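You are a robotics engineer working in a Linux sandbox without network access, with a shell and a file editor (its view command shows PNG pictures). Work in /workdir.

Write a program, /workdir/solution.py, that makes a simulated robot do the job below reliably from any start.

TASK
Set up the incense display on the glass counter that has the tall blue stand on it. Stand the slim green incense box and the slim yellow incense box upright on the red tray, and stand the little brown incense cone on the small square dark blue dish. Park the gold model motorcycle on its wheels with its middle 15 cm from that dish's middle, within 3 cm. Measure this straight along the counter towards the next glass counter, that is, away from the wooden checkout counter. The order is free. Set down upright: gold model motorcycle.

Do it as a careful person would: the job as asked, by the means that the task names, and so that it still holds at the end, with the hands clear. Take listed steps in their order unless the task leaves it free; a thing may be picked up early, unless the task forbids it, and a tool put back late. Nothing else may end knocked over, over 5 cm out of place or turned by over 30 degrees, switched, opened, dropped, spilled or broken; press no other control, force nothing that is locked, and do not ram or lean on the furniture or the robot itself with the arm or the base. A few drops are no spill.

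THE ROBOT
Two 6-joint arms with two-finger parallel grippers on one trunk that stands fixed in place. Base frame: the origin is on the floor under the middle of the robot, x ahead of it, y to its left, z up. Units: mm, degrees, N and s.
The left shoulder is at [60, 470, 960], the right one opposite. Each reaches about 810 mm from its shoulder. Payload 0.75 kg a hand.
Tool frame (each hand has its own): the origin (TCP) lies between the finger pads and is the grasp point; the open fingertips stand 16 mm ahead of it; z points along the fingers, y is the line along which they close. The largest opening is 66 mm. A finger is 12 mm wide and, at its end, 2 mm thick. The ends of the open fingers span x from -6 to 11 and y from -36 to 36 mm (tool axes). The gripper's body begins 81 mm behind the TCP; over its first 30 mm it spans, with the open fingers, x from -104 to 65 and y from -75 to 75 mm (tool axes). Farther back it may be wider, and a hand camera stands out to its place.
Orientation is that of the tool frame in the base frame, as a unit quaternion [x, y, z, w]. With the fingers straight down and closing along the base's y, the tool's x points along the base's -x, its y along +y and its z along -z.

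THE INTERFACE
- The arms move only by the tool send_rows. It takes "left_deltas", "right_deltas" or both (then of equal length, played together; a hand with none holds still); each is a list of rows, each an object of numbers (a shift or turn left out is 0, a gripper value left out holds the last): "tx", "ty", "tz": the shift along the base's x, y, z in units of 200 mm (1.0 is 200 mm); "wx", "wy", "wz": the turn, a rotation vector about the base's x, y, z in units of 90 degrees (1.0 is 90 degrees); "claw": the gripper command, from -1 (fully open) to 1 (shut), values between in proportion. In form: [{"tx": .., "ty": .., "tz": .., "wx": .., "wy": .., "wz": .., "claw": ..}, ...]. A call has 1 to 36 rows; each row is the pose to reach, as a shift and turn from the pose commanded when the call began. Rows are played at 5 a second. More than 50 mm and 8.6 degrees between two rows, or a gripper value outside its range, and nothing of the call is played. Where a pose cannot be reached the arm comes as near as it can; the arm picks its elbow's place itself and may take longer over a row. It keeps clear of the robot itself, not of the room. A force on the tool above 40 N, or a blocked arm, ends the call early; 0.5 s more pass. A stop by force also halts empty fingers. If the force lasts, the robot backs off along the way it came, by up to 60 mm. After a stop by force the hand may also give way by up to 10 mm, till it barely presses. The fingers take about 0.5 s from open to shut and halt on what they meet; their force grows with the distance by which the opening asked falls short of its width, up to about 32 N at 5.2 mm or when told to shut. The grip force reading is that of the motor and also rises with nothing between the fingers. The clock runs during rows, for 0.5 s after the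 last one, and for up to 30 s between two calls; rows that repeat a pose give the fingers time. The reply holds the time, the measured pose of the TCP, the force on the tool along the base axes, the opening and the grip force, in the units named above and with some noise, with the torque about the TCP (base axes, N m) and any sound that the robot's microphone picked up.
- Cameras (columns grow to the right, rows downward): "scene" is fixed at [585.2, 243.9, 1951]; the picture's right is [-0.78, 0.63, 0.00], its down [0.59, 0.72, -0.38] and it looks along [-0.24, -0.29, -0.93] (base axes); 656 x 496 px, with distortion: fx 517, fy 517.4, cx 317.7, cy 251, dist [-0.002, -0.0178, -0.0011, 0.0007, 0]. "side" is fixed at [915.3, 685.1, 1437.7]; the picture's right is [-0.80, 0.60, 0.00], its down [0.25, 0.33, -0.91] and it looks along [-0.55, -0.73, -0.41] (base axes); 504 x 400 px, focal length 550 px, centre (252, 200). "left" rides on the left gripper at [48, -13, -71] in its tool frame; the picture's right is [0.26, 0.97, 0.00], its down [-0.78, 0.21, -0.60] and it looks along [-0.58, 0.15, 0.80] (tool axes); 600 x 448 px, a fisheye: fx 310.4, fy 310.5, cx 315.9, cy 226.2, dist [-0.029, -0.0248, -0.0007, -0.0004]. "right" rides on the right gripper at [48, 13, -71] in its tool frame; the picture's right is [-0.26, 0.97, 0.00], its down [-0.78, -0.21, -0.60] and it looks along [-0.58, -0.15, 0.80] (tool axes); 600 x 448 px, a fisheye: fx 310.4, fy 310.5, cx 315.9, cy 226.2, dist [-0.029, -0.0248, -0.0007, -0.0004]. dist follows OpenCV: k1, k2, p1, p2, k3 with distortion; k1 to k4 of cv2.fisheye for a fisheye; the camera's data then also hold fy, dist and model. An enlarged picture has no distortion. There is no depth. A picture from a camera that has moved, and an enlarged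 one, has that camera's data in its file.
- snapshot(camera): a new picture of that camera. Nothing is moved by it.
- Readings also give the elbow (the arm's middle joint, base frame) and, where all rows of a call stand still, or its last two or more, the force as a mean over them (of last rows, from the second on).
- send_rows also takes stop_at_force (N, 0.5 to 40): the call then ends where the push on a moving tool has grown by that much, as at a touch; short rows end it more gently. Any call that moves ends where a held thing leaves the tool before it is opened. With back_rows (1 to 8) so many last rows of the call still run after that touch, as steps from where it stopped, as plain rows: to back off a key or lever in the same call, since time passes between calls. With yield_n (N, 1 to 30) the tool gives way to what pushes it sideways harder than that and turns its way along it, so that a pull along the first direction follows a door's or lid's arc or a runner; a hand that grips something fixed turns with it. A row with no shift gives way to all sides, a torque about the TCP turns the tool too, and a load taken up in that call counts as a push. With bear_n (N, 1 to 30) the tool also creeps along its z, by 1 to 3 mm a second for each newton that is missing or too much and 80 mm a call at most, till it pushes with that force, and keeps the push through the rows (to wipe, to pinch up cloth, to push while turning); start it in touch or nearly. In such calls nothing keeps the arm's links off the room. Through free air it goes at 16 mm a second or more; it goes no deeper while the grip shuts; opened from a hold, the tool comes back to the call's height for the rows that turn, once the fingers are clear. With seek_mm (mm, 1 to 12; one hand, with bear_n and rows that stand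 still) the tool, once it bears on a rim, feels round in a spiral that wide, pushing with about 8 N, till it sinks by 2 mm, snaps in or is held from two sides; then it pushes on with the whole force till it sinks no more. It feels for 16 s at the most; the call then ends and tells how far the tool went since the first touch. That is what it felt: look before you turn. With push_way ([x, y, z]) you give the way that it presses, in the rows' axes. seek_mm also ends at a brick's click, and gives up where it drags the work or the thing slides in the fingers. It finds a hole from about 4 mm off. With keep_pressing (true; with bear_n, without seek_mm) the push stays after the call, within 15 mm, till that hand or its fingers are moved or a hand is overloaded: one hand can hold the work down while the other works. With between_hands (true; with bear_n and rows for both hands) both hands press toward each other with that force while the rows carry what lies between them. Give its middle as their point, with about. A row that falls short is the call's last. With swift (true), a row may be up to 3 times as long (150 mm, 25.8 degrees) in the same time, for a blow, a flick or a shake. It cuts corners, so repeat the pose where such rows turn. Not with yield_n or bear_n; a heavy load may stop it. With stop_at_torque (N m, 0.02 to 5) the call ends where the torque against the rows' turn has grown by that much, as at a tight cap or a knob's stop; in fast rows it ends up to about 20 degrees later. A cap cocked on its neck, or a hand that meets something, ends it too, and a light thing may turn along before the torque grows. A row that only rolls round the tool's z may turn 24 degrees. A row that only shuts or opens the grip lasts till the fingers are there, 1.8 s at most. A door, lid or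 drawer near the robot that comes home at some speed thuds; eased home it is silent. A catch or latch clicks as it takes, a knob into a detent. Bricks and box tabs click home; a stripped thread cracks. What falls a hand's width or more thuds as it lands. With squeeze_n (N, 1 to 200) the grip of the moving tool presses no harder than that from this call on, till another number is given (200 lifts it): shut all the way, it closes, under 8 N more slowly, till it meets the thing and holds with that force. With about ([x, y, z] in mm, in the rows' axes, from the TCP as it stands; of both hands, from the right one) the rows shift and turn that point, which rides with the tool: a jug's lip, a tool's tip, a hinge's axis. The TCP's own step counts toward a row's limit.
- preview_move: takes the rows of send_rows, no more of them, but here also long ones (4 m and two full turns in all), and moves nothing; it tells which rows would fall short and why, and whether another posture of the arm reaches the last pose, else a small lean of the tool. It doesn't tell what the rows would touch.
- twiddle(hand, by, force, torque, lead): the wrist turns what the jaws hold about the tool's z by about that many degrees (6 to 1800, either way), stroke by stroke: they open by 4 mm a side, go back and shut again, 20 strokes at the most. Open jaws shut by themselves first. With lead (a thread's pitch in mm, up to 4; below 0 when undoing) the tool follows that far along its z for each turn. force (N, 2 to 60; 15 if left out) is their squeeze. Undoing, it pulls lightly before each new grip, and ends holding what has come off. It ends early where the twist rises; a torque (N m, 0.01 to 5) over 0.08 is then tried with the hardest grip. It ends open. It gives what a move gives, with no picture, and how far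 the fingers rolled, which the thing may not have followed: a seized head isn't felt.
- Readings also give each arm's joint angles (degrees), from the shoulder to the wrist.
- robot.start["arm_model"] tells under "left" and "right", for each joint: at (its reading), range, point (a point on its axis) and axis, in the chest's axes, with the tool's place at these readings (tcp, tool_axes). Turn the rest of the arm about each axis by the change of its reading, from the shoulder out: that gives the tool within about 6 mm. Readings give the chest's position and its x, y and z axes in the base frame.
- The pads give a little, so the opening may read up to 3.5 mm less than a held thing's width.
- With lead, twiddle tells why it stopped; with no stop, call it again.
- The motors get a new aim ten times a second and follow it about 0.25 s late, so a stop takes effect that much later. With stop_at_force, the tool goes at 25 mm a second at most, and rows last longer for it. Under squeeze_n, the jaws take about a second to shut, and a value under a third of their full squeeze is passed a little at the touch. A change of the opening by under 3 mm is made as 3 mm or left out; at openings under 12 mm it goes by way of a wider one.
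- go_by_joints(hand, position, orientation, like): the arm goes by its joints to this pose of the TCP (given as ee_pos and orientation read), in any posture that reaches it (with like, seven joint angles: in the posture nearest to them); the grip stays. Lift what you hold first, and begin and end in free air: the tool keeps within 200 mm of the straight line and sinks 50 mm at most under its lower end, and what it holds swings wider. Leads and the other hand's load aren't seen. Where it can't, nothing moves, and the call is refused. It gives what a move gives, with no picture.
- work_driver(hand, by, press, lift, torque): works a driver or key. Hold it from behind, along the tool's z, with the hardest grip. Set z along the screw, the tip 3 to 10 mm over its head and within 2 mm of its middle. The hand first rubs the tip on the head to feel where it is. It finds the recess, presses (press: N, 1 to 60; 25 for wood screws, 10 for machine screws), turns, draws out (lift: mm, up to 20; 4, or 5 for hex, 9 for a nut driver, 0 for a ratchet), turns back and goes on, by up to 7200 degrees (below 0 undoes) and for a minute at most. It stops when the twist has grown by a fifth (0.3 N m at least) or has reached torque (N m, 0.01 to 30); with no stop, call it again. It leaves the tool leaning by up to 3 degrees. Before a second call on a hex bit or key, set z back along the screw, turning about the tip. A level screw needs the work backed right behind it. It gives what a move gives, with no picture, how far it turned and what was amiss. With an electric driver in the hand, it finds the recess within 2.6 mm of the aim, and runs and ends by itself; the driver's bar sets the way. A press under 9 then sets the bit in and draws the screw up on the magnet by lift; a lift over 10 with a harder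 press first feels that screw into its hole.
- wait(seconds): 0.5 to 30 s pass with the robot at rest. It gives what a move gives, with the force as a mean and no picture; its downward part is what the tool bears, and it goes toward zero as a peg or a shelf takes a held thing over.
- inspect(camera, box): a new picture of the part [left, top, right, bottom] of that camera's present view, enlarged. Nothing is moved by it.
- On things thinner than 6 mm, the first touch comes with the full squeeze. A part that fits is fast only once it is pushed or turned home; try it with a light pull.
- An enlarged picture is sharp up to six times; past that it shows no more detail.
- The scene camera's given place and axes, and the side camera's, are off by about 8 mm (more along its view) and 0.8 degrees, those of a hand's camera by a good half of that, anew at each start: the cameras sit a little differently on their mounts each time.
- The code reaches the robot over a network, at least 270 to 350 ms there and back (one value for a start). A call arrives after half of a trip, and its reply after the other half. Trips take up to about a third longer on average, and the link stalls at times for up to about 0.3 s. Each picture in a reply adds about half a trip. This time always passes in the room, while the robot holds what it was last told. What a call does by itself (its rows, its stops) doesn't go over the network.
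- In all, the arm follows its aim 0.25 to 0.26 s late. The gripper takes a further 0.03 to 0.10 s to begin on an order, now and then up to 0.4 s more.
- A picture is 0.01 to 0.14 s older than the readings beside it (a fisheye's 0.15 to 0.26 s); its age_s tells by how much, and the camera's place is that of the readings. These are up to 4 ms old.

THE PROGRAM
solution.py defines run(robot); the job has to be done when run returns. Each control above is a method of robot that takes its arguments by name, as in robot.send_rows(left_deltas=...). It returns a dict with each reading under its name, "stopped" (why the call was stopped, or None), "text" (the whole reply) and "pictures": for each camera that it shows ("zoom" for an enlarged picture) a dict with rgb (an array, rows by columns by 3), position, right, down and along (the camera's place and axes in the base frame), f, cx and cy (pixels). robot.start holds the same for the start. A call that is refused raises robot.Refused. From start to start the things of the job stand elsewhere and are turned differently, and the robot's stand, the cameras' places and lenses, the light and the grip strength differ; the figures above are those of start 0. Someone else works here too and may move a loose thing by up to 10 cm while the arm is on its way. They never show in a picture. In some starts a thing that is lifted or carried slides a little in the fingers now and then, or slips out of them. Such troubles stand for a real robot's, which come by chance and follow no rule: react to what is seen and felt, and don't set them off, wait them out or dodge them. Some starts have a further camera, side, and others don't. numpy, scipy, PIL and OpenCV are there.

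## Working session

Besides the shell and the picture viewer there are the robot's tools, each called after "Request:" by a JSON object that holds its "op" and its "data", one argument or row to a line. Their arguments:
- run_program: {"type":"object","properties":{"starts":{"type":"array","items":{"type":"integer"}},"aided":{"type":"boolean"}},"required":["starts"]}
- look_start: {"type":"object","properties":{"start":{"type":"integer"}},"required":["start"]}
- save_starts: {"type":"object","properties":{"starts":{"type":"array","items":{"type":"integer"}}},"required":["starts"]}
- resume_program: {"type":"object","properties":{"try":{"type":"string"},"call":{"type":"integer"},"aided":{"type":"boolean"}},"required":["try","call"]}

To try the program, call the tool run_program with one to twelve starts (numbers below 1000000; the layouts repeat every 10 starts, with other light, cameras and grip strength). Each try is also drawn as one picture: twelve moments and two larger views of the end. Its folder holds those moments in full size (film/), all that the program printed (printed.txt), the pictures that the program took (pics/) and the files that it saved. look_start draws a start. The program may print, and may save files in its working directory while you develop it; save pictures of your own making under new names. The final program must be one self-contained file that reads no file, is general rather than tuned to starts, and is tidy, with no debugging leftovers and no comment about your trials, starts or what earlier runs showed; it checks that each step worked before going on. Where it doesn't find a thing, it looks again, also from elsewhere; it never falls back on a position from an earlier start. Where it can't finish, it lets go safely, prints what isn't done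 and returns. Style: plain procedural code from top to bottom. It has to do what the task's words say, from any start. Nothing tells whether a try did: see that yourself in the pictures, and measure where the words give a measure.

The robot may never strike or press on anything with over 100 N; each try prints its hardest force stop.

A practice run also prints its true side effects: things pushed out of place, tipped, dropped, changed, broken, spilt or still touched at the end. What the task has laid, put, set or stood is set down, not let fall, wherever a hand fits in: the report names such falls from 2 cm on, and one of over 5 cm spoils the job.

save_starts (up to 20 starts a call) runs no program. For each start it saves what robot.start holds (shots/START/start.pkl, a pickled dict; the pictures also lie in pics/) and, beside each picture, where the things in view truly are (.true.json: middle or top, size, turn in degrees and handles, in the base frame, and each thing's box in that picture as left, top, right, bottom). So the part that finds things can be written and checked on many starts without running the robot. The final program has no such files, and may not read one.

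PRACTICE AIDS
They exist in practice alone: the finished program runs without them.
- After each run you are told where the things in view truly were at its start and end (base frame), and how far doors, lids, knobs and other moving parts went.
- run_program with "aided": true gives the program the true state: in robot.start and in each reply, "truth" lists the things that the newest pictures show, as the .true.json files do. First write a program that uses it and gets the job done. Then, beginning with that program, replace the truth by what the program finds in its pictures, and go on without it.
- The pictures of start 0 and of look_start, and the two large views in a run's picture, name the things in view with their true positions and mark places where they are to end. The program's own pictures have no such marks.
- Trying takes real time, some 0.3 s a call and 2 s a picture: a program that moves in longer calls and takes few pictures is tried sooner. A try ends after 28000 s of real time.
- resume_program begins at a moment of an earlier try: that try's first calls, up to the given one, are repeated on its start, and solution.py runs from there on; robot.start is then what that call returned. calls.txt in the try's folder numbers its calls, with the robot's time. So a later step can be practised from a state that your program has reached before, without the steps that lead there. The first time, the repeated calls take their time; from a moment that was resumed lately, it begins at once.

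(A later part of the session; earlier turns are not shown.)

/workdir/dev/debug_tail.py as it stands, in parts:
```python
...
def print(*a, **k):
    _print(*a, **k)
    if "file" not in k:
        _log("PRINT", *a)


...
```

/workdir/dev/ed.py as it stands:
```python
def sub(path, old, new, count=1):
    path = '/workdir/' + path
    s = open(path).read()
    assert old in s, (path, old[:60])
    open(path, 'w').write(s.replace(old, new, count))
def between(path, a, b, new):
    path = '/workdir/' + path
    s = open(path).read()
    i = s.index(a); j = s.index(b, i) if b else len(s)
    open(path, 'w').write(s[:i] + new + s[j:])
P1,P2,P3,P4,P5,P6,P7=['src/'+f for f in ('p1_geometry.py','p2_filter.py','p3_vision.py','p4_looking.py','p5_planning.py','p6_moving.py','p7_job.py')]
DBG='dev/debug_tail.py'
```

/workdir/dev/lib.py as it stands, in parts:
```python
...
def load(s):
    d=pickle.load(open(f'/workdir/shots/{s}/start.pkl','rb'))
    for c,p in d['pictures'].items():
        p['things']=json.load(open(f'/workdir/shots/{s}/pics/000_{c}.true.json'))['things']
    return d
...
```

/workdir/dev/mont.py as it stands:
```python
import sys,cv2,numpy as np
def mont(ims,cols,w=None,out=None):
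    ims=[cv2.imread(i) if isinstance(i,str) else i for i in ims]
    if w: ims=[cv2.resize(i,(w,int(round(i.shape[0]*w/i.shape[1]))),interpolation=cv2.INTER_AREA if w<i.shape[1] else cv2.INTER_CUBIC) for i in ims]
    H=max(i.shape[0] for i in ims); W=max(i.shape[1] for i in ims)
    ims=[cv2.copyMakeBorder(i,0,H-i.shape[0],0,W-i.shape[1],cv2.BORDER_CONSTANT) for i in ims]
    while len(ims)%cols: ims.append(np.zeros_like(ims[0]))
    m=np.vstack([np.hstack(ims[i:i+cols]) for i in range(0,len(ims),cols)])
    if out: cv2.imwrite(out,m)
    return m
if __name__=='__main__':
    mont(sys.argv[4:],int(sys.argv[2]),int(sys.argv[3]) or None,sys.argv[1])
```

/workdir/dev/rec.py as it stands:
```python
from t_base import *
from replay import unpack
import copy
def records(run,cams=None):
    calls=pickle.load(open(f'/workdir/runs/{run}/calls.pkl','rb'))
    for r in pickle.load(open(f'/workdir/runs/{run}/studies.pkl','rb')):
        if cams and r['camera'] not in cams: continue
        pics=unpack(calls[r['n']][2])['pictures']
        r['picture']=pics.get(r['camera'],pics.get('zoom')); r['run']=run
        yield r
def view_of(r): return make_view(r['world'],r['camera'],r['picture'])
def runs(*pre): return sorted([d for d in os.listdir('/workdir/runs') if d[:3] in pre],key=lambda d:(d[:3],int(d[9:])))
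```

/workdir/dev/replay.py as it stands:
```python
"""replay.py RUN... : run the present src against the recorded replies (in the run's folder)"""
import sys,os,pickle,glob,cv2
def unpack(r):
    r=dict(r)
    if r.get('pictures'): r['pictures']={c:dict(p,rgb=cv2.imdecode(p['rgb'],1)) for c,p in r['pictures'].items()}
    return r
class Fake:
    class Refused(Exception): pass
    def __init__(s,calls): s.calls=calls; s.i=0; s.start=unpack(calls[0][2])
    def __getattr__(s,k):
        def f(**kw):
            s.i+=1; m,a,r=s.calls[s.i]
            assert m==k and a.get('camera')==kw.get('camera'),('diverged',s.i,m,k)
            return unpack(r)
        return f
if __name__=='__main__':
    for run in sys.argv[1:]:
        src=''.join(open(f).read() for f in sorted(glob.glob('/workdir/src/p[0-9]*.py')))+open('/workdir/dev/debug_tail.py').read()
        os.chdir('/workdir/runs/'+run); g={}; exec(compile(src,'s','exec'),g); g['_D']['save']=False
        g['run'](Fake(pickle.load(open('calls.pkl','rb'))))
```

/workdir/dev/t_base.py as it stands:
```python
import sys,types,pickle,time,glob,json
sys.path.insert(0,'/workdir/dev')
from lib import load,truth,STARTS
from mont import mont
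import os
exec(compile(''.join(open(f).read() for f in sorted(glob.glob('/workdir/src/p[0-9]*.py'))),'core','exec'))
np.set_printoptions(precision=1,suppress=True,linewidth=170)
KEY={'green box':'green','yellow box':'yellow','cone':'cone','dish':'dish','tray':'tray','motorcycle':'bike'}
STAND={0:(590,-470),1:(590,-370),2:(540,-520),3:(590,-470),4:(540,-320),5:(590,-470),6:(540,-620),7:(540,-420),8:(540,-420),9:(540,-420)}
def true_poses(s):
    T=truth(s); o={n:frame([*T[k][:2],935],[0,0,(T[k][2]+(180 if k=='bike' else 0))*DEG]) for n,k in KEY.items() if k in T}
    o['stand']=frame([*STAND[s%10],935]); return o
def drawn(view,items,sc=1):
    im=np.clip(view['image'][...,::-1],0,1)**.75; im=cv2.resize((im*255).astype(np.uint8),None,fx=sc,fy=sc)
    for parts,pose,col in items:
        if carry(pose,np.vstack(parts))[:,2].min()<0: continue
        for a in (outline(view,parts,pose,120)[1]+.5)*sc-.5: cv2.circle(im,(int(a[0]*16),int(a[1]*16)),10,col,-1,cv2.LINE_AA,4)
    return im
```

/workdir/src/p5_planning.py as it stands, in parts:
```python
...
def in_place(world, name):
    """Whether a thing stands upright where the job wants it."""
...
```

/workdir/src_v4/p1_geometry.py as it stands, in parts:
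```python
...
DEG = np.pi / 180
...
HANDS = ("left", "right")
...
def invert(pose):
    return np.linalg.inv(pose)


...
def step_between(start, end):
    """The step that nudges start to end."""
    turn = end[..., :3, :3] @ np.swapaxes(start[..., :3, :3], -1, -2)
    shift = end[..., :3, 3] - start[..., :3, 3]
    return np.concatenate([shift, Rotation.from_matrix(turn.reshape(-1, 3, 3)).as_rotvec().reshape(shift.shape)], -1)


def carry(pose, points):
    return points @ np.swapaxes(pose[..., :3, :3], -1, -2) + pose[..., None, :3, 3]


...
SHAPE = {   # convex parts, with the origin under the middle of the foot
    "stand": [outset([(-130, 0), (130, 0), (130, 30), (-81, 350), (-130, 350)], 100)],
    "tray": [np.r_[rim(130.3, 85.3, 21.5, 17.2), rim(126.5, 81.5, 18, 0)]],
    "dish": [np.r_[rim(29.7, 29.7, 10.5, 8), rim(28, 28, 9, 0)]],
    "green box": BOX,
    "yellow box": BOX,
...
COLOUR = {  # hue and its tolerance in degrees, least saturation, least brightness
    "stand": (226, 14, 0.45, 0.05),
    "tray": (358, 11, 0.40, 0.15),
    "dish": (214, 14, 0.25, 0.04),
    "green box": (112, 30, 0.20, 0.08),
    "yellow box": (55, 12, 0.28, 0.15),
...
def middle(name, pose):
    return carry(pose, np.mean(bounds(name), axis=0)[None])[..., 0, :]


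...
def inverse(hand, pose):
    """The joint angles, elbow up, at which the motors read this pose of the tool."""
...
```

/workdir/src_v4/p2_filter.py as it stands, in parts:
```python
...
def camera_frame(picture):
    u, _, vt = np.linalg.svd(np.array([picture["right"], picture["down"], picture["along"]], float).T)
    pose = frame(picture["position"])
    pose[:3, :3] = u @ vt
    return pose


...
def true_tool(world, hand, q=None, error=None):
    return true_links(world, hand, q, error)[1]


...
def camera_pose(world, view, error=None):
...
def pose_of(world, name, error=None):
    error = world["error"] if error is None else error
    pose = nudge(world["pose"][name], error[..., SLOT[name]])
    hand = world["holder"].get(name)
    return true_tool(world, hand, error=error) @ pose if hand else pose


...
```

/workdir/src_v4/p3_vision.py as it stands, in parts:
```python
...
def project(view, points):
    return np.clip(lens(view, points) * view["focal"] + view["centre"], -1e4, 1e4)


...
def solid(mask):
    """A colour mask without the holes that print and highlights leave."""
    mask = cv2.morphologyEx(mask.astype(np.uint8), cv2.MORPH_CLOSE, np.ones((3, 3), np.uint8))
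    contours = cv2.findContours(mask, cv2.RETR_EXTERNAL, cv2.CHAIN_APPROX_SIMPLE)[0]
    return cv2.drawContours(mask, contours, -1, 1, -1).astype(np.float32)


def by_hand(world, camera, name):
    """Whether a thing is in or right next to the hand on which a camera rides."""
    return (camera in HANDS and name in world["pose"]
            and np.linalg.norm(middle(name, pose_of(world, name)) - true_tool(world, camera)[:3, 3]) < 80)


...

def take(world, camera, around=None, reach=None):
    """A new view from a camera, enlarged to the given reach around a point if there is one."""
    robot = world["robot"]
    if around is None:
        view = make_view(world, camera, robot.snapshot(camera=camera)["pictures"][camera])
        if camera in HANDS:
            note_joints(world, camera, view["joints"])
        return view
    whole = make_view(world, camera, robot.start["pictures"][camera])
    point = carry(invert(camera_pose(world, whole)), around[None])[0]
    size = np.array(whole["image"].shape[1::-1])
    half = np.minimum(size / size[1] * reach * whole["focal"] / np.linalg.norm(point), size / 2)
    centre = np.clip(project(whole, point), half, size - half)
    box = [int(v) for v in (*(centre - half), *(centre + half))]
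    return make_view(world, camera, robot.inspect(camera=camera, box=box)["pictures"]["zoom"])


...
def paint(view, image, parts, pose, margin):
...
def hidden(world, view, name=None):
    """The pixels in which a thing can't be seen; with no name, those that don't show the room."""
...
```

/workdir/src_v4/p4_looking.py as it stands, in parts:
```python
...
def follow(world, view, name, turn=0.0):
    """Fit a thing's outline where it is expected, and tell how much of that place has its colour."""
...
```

View /workdir/runs/017_start33/film.png

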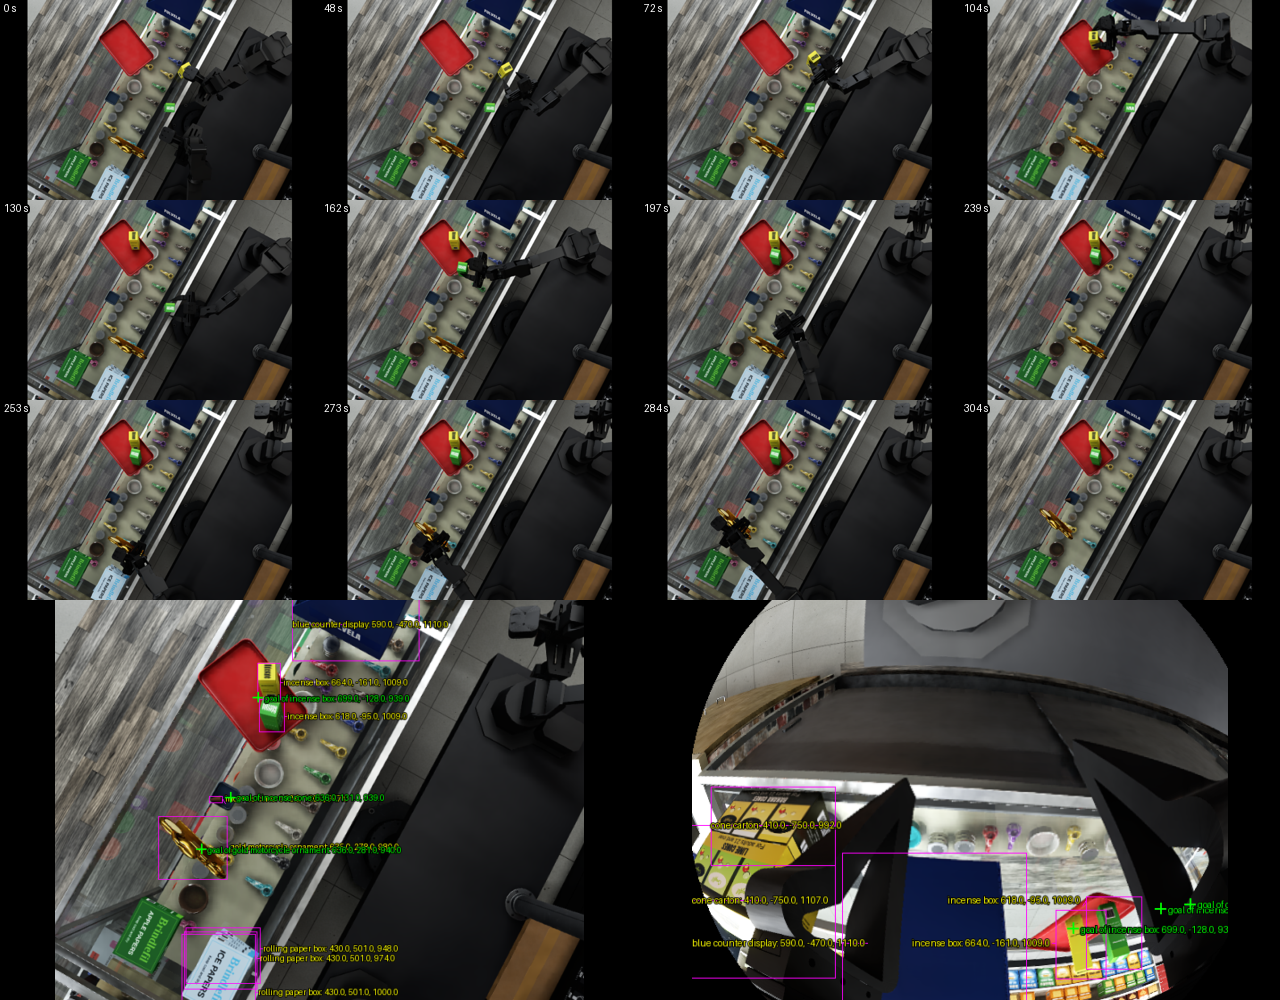

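```bash
cd /workdir && sed -n 500,541p runs/017_start33/log.txt | cut -c1-170; echo; grep -n "^ *\(6[7-9]\|7[0-9]\|8[0-3]\) " runs/017_start37/log.txt | grep -v "stand\|tray\|dish\|cone\|motorc" | cut -c1-170; ls runs/017_start33/pics | tail -60 | tr '\n' ' '
```

```text
 136  216.8       green box   seen    m0.99 v1.00 c0.88 e[1.7 2.7 0.5] y1 t0/0 
 136  216.8       yellow box  seen    m0.94 v0.78 c0.89 e[1.5 2.2 0.1] y-0 t0/0 
 136  216.8       motorcycle  seen    m0.92 v0.82 c0.89 e[ 0.4  4.  -0.3] y0 t0/0 
 138  220.2   seat cone [0. 0. 0. 0. 0. 0.] w12.5 low 37 e[0.4 3.3 1.7] y0 t0/1
 138  220.2   study left
 138  220.2       tray        seen    m0.89 v0.56 c0.57 e[ 0.3  4.4 -0.3] y-0 t0/0 
 138  220.2       dish        seen    m0.95 v1.00 c0.93 e[0.3 3.4 0.3] y-0 t0/0 
 138  220.2       green box   seen    m0.80 v0.31 c0.97 e[1.7 2.7 0.6] y1 t0/0 
 139  220.2   study scene
 139  220.2       stand       seen    m0.87 v0.37 c0.95  
 139  220.2       tray        seen    m0.96 v0.93 c0.99 e[ 0.3  4.3 -0.3] y-0 t0/0 
 139  220.2       dish        seen    m0.87 v0.57 c0.80 e[0.3 3.4 0.3] y-0 t0/0 
 139  220.2       green box   seen    m0.98 v1.00 c0.88 e[1.7 2.7 0.6] y1 t0/0 
 139  220.2       yellow box  seen    m0.90 v0.78 c0.89 e[1.5 2.2 0.1] y-0 t0/0 
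 139  220.2       motorcycle  seen    m0.93 v0.69 c0.88 e[ 0.4  4.  -0.3] y0 t0/0 
 140  223.9    STOPPED stopped in row 6 (left hand): the held thing left the tool; the commanded pose is now the measured one
 140  223.9 PRINT Trying again: stopped in row 6 (left hand): the held thing left the tool; the commanded pose is now the measured one
 141  225.8   opening left (24.0,) 23.9
 142  229.0     straight left miss [ 0.8  1.2  5.5 -0.  -0.4 -0. ]
 143  231.2   opening left (66,) 65.7
 144  231.2   study scene
 144  231.2       stand       seen    m0.87 v0.37 c0.95  
 144  231.2       tray        seen    m0.96 v0.93 c0.99 e[ 0.3  4.3 -0.3] y-0 t0/0 
 144  231.2       dish        seen    m0.77 v0.90 c0.75 e[0.3 3.4 0.3] y-0 t0/0 
 144  231.2       green box   seen    m0.98 v1.00 c0.88 e[1.7 2.7 0.6] y1 t0/0 
 144  231.2       yellow box  seen    m0.89 v0.78 c0.89 e[1.5 2.2 0.1] y-0 t0/0 
 144  231.2       motorcycle  seen    m0.92 v0.68 c0.88 e[ 0.4  4.  -0.3] y0 t0/0 
 145  231.2   search scene cone True [640.4 146.5 947.3] e[ 1.8  4.5 -3. ] y0 t102/92
 146  239.0   round left [ 175.  430. 1160.] miss [-0.8 -1.4 -2.3  0.3  0.3  0.2] w65.7
 146  239.0   opening right (66,) 66.1
 146  239.0 LOOK_AROUND
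 147  239.0   study scene
 147  239.0       stand       seen    m0.83 v0.37 c0.95 e[ 0.8  1.3 -0.1] y-90 t0/0 
 147  239.0       tray        seen    m0.96 v0.93 c0.99  
 147  239.0       dish        seen    m0.97 v0.83 c0.87  
 147  239.0       green box   seen    m0.99 v1.00 c0.88 e[1.7 2.7 0.6] y1 t0/0 
 147  239.0       yellow box  seen    m0.94 v0.78 c0.89 e[1.5 2.2 0.1] y-0 t0/0 
 147  239.0       cone        seen    m0.64 v1.00 c0.69 e[ 3.2  4.8 -3. ] y0 t102/92 
 147  239.0       motorcycle  seen    m0.89 v1.00 c0.87 e[ 0.4  4.  -0.3] y0 t0/0 
 147  239.0   opening left (66,) 65.7
 147  239.0   opening right (66,) 66.1
 147  239.0     cost cone goals inf None

235:  67  102.2     straight right miss [-0.4 -0.2  1.6  0.3 -0.4  0.4]
236:  67  102.2   opening left (66,) 65.9
237:  68  105.4     straight right miss [ 0.2 -1.  -1.  -0.2  0.6 -0.3]
238:  68  105.4   opening right (66,) 65.9
239:  69  112.1   round right [ 175. -430. 1160.] miss [ 0.6  0.  -4.4  0.   0.4  0.3] w65.9
240:  69  112.1 LOOK_AROUND
241:  70  112.1   study scene
245:  70  112.1       green box   seen    m0.98 v1.00 c0.84 e[ 1.  -2.2 -0. ] y-0 t0/0 
246:  70  112.1       yellow box  seen    m0.99 v1.00 c1.00 e[ 0.8 -2.4  0.1] y1 t0/0 
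249:  70  112.1   opening left (66,) 65.9
250:  70  112.1   opening right (66,) 65.9
251:  70  112.1     cost yellow box goals 2.2 right
254:  70  112.1 PLAN right yellow box hold [ 0.  -0.7 -0.7] goals
255:  70  112.1 PICK_UP right yellow box
256:  71  117.8   round right [ 351.3 -196.  1115.9] miss [ 1.4  1.1  1.2  0.1 -0.4 -0.4] w65.9
257:  71  117.8   opening right (66,) 65.9
258:  72  117.8   study right
261:  72  117.8       green box   seen    m0.88 v0.64 c0.88 e[ 1.1 -2.2  0. ] y0 t0/0 
262:  72  117.8       yellow box  seen    m0.89 v1.00 c0.90 e[ 0.9 -2.5  0. ] y1 t0/0 
263:  73  117.8   study scene
267:  73  117.8       green box   seen    m0.98 v1.00 c0.83 e[ 1.1 -2.3  0. ] y0 t0/0 
268:  73  117.8       yellow box  seen    m0.99 v1.00 c1.00 e[ 0.8 -2.5  0. ] y1 t0/0 
271:  74  122.3     straight right miss [-0.8 -1.1  0.4  0.1  0.   0. ]
272:  74  122.3   exactly right [ 393.  -217.6 1063.8] miss [-0.8 -1.1  0.4  0.1  0.   0. ]
273:  75  122.3   study right
276:  75  122.3       green box   seen    m0.81 v0.44 c0.86 e[ 1.2 -2.3  0. ] y0 t0/0 
277:  75  122.3       yellow box  unclear m0.85 v0.89 c0.99 e[ 0.9 -2.5  0. ] y1 t0/0 
278:  75  122.3   search right yellow box True [ 414.7 -234.7  934.5] e[-8.2 -3.7 -0.5] y-18 t0/0
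279:  76  122.3   study scene
283:  76  122.3       green box   seen    m0.98 v1.00 c0.83 e[ 1.1 -2.3  0.1] y0 t0/0 
284:  76  122.3       yellow box  seen    m0.61 v0.98 c0.96 e[-4.  -4.3 -0.6] y-15 t0/0 
287:  77  126.9     straight right miss [-0.8  0.2 -0.7 -0.1  0.1 -0. ]
288:  77  126.9   exactly right [ 413.1 -229.9 1033.4] miss [-0.8  0.2 -0.7 -0.1  0.1 -0. ]
289:  78  126.9   study right
291:  78  126.9       yellow box  seen    m0.92 v0.88 c0.98 e[-3.2 -3.3 -0.5] y-15 t0/0 
292:  79  126.9   study scene
296:  79  126.9       green box   seen    m0.98 v1.00 c0.83 e[ 1.7 -2.5  0.1] y0 t0/0 
297:  79  126.9       yellow box  seen    m0.71 v0.47 c0.99 e[-2.9 -2.9 -0.6] y-15 t0/0 
300:  80  129.6     straight right miss [ 0.4  0.1 -0.2  0.1  0.2 -0.1]
301:  80  129.6   exactly right [ 419.2 -233.1 1026. ] miss [ 0.4  0.1 -0.2  0.1  0.2 -0.1]
302:  81  132.4   opening right (0, 8) 42.1
303:  81  132.4 PUT_DOWN right yellow box
304:  82  135.0     straight right miss [-0.7 -0.1  3.4  0.3 -0.2  0.4]
305:  82  135.0   exactly right [ 419.4 -234.1 1066.9] miss [-0.7 -0.1  3.4  0.3 -0.2  0.4]
306:  83  135.0   seat yellow box [-0.5  0.2  2.2 -0.1  0.1  0.7] w42.1 low 39 e[-0.7 -1.5 -2.3] y-9 t0/0
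307:  83  135.0   study right
145_left.json 145_left.png 146_scene.json 146_scene.png 148_left.json 148_left.png 149_scene.json 149_scene.png 154_scene.json 154_scene.png 155_zoom.json 155_zoom.png 157_scene.json 157_scene.png 159_left.json 159_left.png 160_scene.json 160_scene.png 162_left.json 162_left.png 163_scene.json 163_scene.png 165_left.json 165_left.png 166_scene.json 166_scene.png 170_left.json 170_left.png 171_scene.json 171_scene.png 173_left.json 173_left.png 174_scene.json 174_scene.png 176_left.json 176_left.png 177_scene.json 177_scene.png 179_left.json 179_left.png 180_scene.json 180_scene.png 182_left.json 182_left.png 183_scene.json 183_scene.png 185_left.json 185_left.png 186_scene.json 186_scene.png 188_left.json 188_left.png 189_scene.json 189_scene.png 191_left.json 191_left.png 192_scene.json 192_scene.png 200_scene.json 200_scene.png 
```

```bash
cd /workdir/dev && cat > u11.py <<'EOF'
from rec import *
out=[]
for r in records('017_start37',['right']):
    if r['n'] in (72,75,78):
        w=r['world']; v=view_of(r); n='yellow box'; eye=invert(camera_pose(w,v))
        f=follow(w,v,n); exp=eye@pose_of(w,n)
        print(r['n'],f['match'],step_between(pose_of(w,n),invert(eye)@f['pose'])/np.repeat([1,DEG],3),f['wish']/np.repeat([1,DEG],3))
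        cv2.imwrite('/tmp/a%d.png'%r['n'],drawn(v,[(SHAPE[n],exp,(255,0,255)),(SHAPE[n],f['pose'],(0,255,0))],2))
        cv2.imwrite('/tmp/b%d.png'%r['n'],(v['mask'][n]*200+hidden(w,v,n)*55).astype(np.uint8))
EOF
python3 u11.py; python3 mont.py /tmp/m.png 3 660 /tmp/a72.png /tmp/a75.png /tmp/a78.png /tmp/b72.png /tmp/b75.png /tmp/b78.png
```

```text
72 0.8765432098765432 [ 0.1  0.6  0.5 -0.4 -0.4 -0.1] [-0.  -0.1  0.4 -0.2 -0.   0. ]
75 0.8450704225352113 [-1.6  1.4 -5.4 -0.  -0.1  0.1] [ 0.4 -0.1  0.2 -0.2  1.5 -0.3]
78 0.9154929577464789 [ 0.5  4.4  1.2 -0.5 -0.  -0.6] [ 1.8 -1.1 -2.   1.7  8.2 -1.9]
```

View /tmp/m.png

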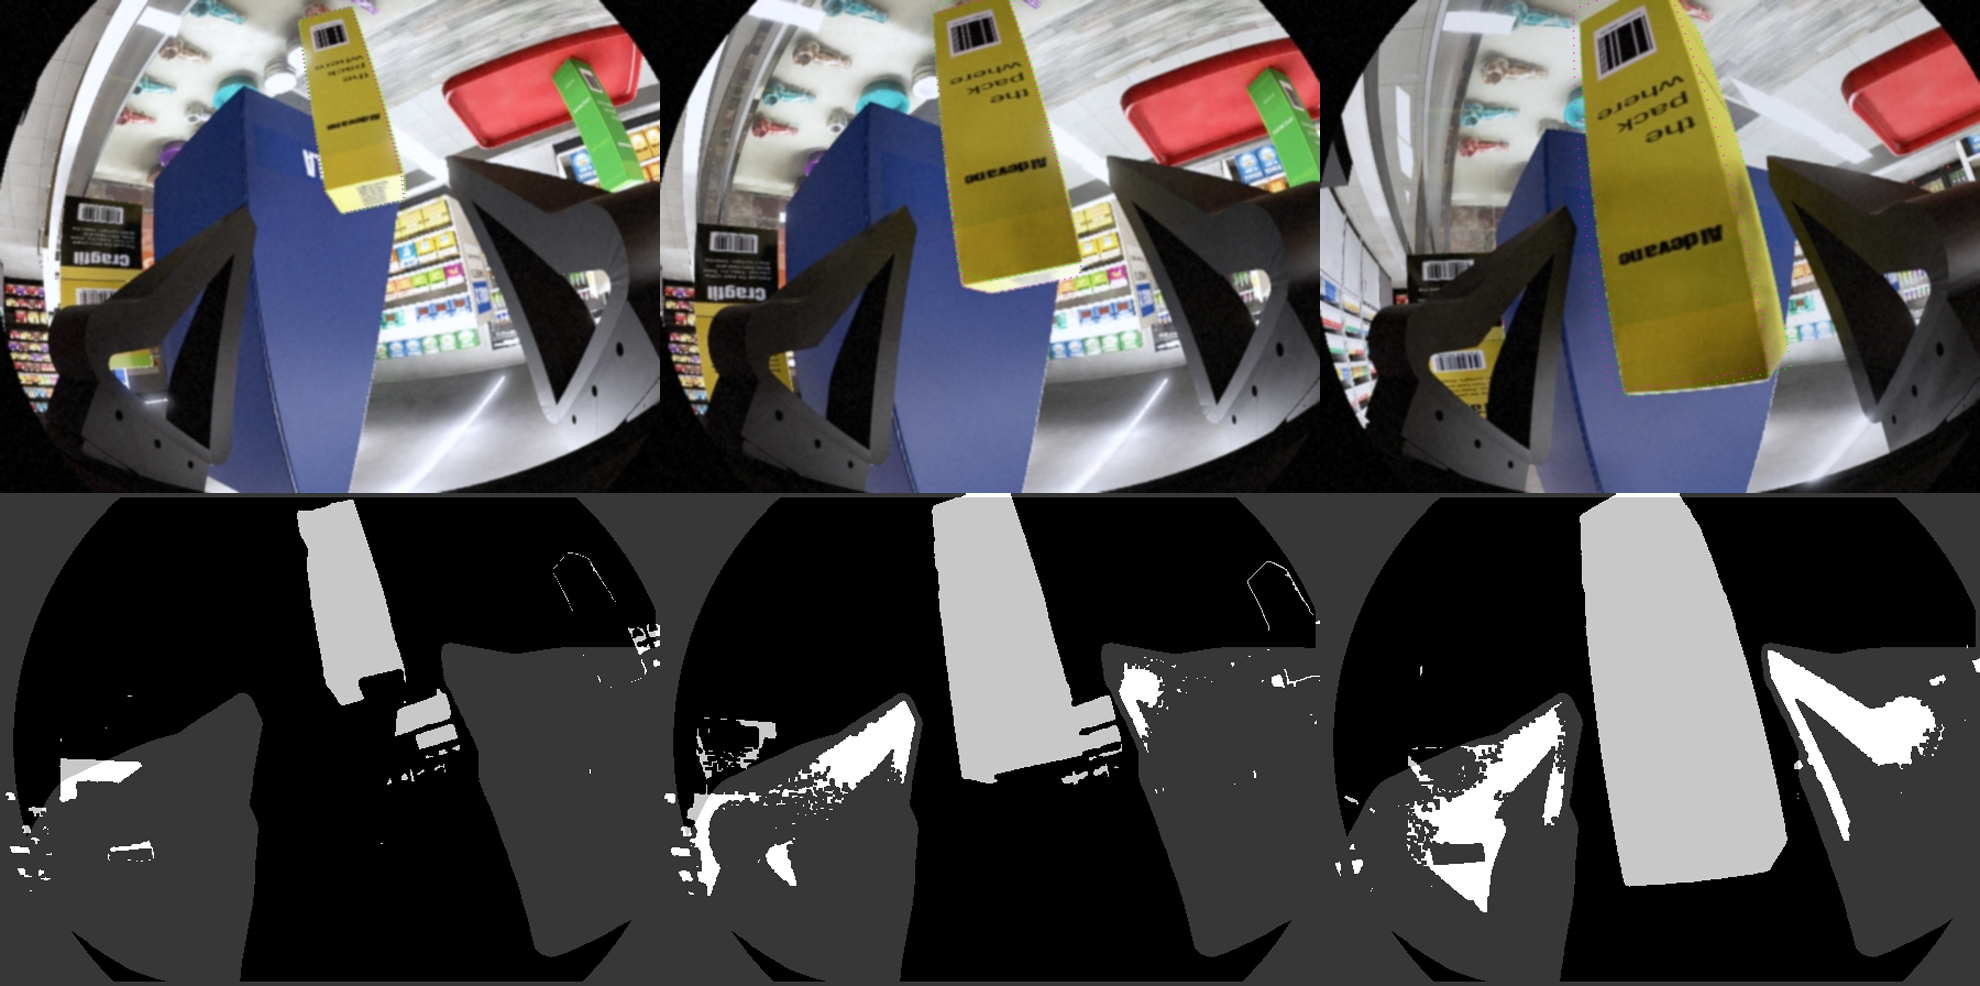

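```bash
cd /workdir/dev && cat > u12.py <<'EOF'
from rec import *
def crop(v,p,n,R=28,items=()):
    c=project(v,p).astype(int); sc=8
    im=drawn(v,items,sc)[max(0,(c[1]-R)*sc):(c[1]+R)*sc,max(0,(c[0]-R)*sc):(c[0]+R)*sc]
    m=cv2.resize((v['mask'][n]*200).astype(np.uint8),None,fx=sc,fy=sc,interpolation=0)[max(0,(c[1]-R)*sc):(c[1]+R)*sc,max(0,(c[0]-R)*sc):(c[0]+R)*sc]
    return im,m
F=[]
for r in records('017_start46',['scene']):
    if r['n'] in (185,193,213):
        w=r['world']; v=view_of(r); eye=invert(camera_pose(w,v)); P=pose_of(w,'dish')
        im,m=crop(v,carry(eye,P[None,:3,3])[0],'cone')
        cv2.imwrite('/tmp/a%d.png'%r['n'],im); cv2.imwrite('/tmp/b%d.png'%r['n'],m); F+=['/tmp/a%d.png'%r['n'],'/tmp/b%d.png'%r['n']]
calls=pickle.load(open('/workdir/runs/017_start46/calls.pkl','rb'))
for n in range(186,215):
    if calls[n][0]=='inspect':
        p=unpack(calls[n][2])['pictures']['zoom']; cv2.imwrite('/tmp/z%d.png'%n,p['rgb'][...,::-1]); print(n,calls[n][1])
        if len(F)<11: F.append('/tmp/z%d.png'%n)
calls=pickle.load(open('/workdir/runs/017_start33/calls.pkl','rb'))
cv2.imwrite('/tmp/z0.png',unpack(calls[145][2])['pictures']['zoom']['rgb'][...,::-1]); F.append('/tmp/z0.png')
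os.system('python3 mont.py /tmp/m.png 4 450 '+' '.join(F))
EOF
python3 u12.py; grep -n "^ *\(18[0-9]\|19[0-9]\|2[01][0-9]\) " ../runs/017_start46/log.txt | grep "cone\|study\|LOOK\|PUT\|LOWER" | cut -c1-150
```

```text
186 {'camera': 'scene', 'box': [220, 235, 311, 304]}
190 {'camera': 'scene', 'box': [220, 235, 311, 304]}
197 {'camera': 'scene', 'box': [219, 235, 311, 304]}
211 {'camera': 'scene', 'box': [220, 235, 311, 304]}
214 {'camera': 'scene', 'box': [220, 235, 311, 304]}
636: 181  299.8 PUT_DOWN left motorcycle
641: 184  303.3   study left
642: 185  303.3   study scene
648: 185  303.3       cone        missing m0.51 v1.00 c0.28 e[-3.8  0.3 -0. ] y0 t0/0 
649: 186  303.3   search scene cone True [ 503.8 -102.8  939. ] e[-4.2  0.2 -0. ] y0 t0/0
651: 188  308.8   study left
654: 189  308.8   study scene
660: 189  308.8       cone        missing m0.37 v1.00 c0.26 e[-4.3  0.2 -0. ] y0 t0/0 
661: 190  308.8   search scene cone True [ 503.5 -102.9  939. ] e[-4.5  0.1  0. ] y0 t0/0
663: 192  313.5   study left
666: 193  313.5   study scene
672: 193  313.5       cone        missing m0.28 v1.00 c0.22 e[-4.5  0.   0. ] y0 t0/0 
673: 193  313.5   search scene cone False [ 503.5 -103.   939. ] e[-4.5  0.   0. ] y0 t0/0
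677: 195  316.8   study left
680: 196  316.8   study scene
686: 197  316.8   search scene cone False  
688: 199  322.2   study left
692: 200  322.2   study scene
698: 200  322.2   search scene cone False  
704: 204  328.1   study left
708: 205  328.1   study scene
714: 205  328.1   search scene cone False  
715: 205  328.1 LOWER left motorcycle
721: 210  339.4   study scene
728: 211  339.4   search scene cone False  
731: 212  346.9 LOOK_AROUND
732: 213  346.9   study scene
739: 214  346.9   search scene cone True [ 502.8 -103.2  939. ] e[-5.3 -0.2  0. ] y0 t0/0
```

View /tmp/m.png

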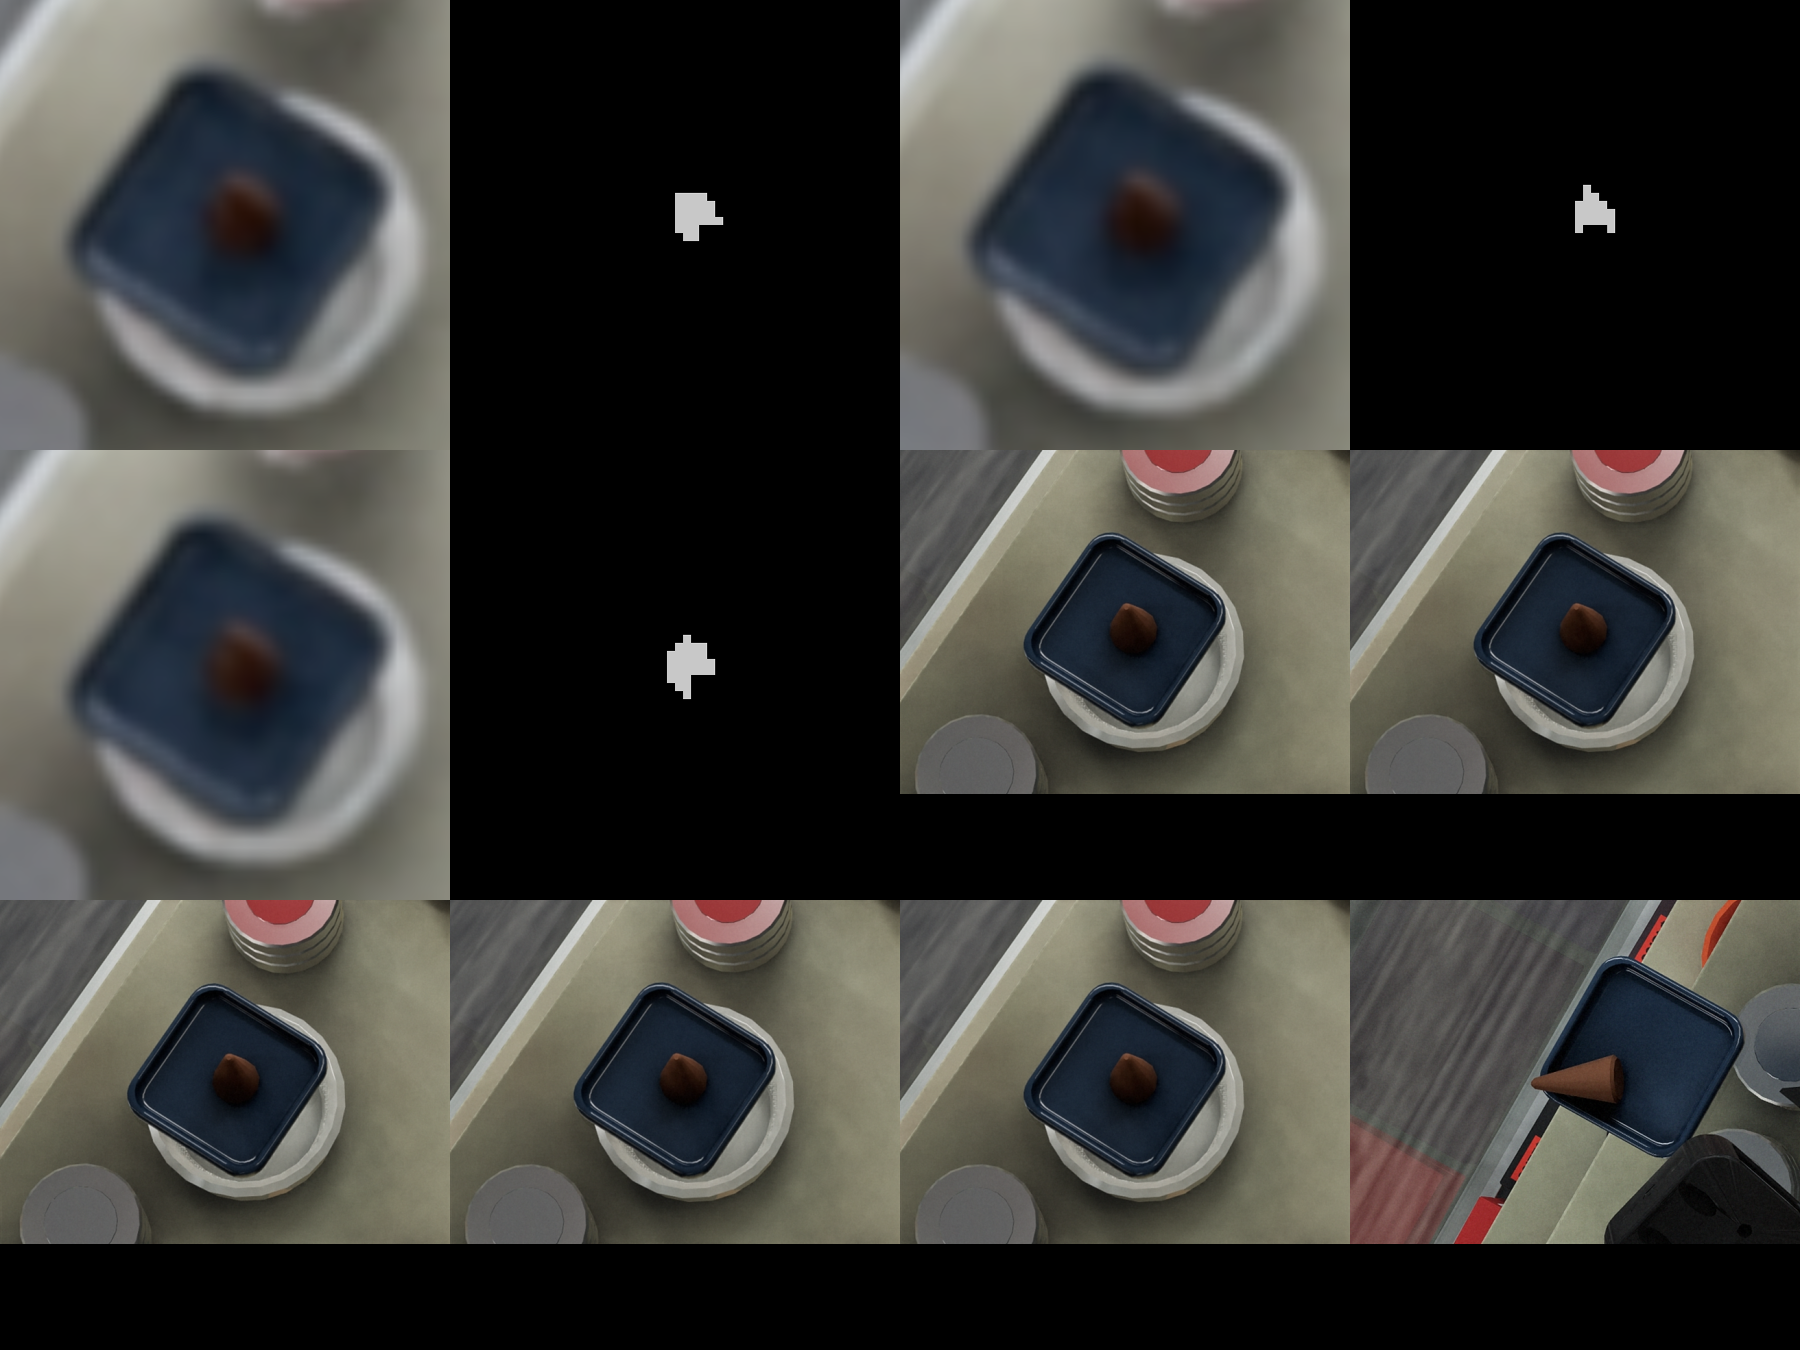

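```bash
cd /workdir/dev && cat > e12.py <<'EOF'
from ed import *
between(P3,'def by_hand(','def take(','''def shade(world, view, name):
    """How much a thing may be darkened and tinted in each pixel: by the hand around it, or by the dish under it."""
    camera, amount = view["camera"], np.zeros(view["image"].shape[:2], np.float32)
    if name == "cone" and "dish" in world["pose"]:
        paint(view, amount, SHAPE["dish"], invert(camera_pose(world, view)) @ pose_of(world, "dish"), 0)
    by_hand = (camera in HANDS and name in world["pose"]
               and np.linalg.norm(middle(name, pose_of(world, name)) - true_tool(world, camera)[:3, 3]) < 80)
    return np.maximum(ON_DISH * amount, by_hand)


def make_view(world, camera, picture):
    """A picture with its lens, its colour masks and the joint readings at which it was taken."""
    image = cv2.GaussianBlur((picture["rgb"] * world["gains"][camera] / 255).astype(np.float32), (0, 0), 0.7)
    view = {key: picture[key] for key in ("dist", "model") if key in picture}
    view.update(camera=camera, image=image, mask={}, given=camera_frame(picture),
                focal=np.array([picture["f"], picture.get("fy", picture["f"])]),
                centre=np.array([picture["cx"], picture["cy"]]))
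    if camera in HANDS:
        view["joints"] = inverse(camera, view["given"] @ invert(world["mount"][camera]))
    hue, saturation, value = cv2.split(cv2.cvtColor(image, cv2.COLOR_RGB2HSV))
    for name, (own_hue, tolerance, least_saturation, least_value) in COLOUR.items():
        dim = shade(world, view, name)
        near = abs((hue - own_hue + 180) % 360 - 180) < tolerance + 8 * dim
        view["mask"][name] = solid(near & (saturation > least_saturation) & (value * (1 + 2 * dim) > least_value))
    return view


''')
sub(P3,'def shade(','ON_DISH = 2\n\n\ndef shade(')
EOF
python3 e12.py; cat > u13.py <<'EOF'
from rec import *
import rec, collections
S=collections.defaultdict(list)
G=make_view.__globals__
for run in runs('010','011','013','017'):
    k=0
    for r in records(run):
        w=r['world']
        if 'cone' in w['pose'] and not w['holder']['cone'] and 'dish' in w['pose'] and in_place(w,'cone'):
            k+=1
            if k%3: continue
            for a in (0,1,2,4):
                G['ON_DISH']=a; v=view_of(r); f=follow(w,v,'cone')
                if f and f['visible']>.7:
                    d=step_between(pose_of(w,'cone'),camera_pose(w,v)@f['pose'])
                    S[r['camera']=='scene',a].append((f['match'],f['colour'],np.linalg.norm(d[:2]),d[2]))
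np.set_printoptions(precision=2)
for k in sorted(S):
    a=np.array(S[k]); print(k,len(a),'match',np.percentile(a[:,0],[0,5,20,50]),'colour',np.percentile(a[:,1],[0,5,20,50]),'shift',np.percentile(a[:,2],[50,90]),'dz %.2f'%a[:,3].mean())
EOF
time python3 u13.py
```

```text
(False, 0) 33 match [0.72 0.77 0.91 0.98] colour [0.44 0.54 0.67 0.77] shift [0.7  1.32] dz 0.16
(False, 1) 33 match [0.72 0.8  0.92 0.99] colour [0.45 0.57 0.69 0.79] shift [0.7 1.3] dz 0.16
(False, 2) 33 match [0.72 0.8  0.92 0.99] colour [0.45 0.57 0.7  0.79] shift [0.71 1.29] dz 0.14
(False, 4) 33 match [0.72 0.8  0.92 0.99] colour [0.45 0.57 0.7  0.79] shift [0.72 1.29] dz 0.14
(True, 0) 88 match [0.49 0.69 0.79 0.88] colour [0.28 0.43 0.48 0.51] shift [0.45 0.89] dz -0.02
(True, 1) 88 match [0.65 0.83 0.88 0.96] colour [0.43 0.5  0.53 0.55] shift [0.42 0.88] dz -0.01
(True, 2) 88 match [0.81 0.84 0.89 0.96] colour [0.43 0.51 0.54 0.56] shift [0.44 1.01] dz -0.01
(True, 4) 88 match [0.79 0.84 0.89 0.97] colour [0.43 0.53 0.54 0.57] shift [0.49 1.06] dz -0.01
real	0m51.288s
user	0m48.442s
sys	0m2.353s
```

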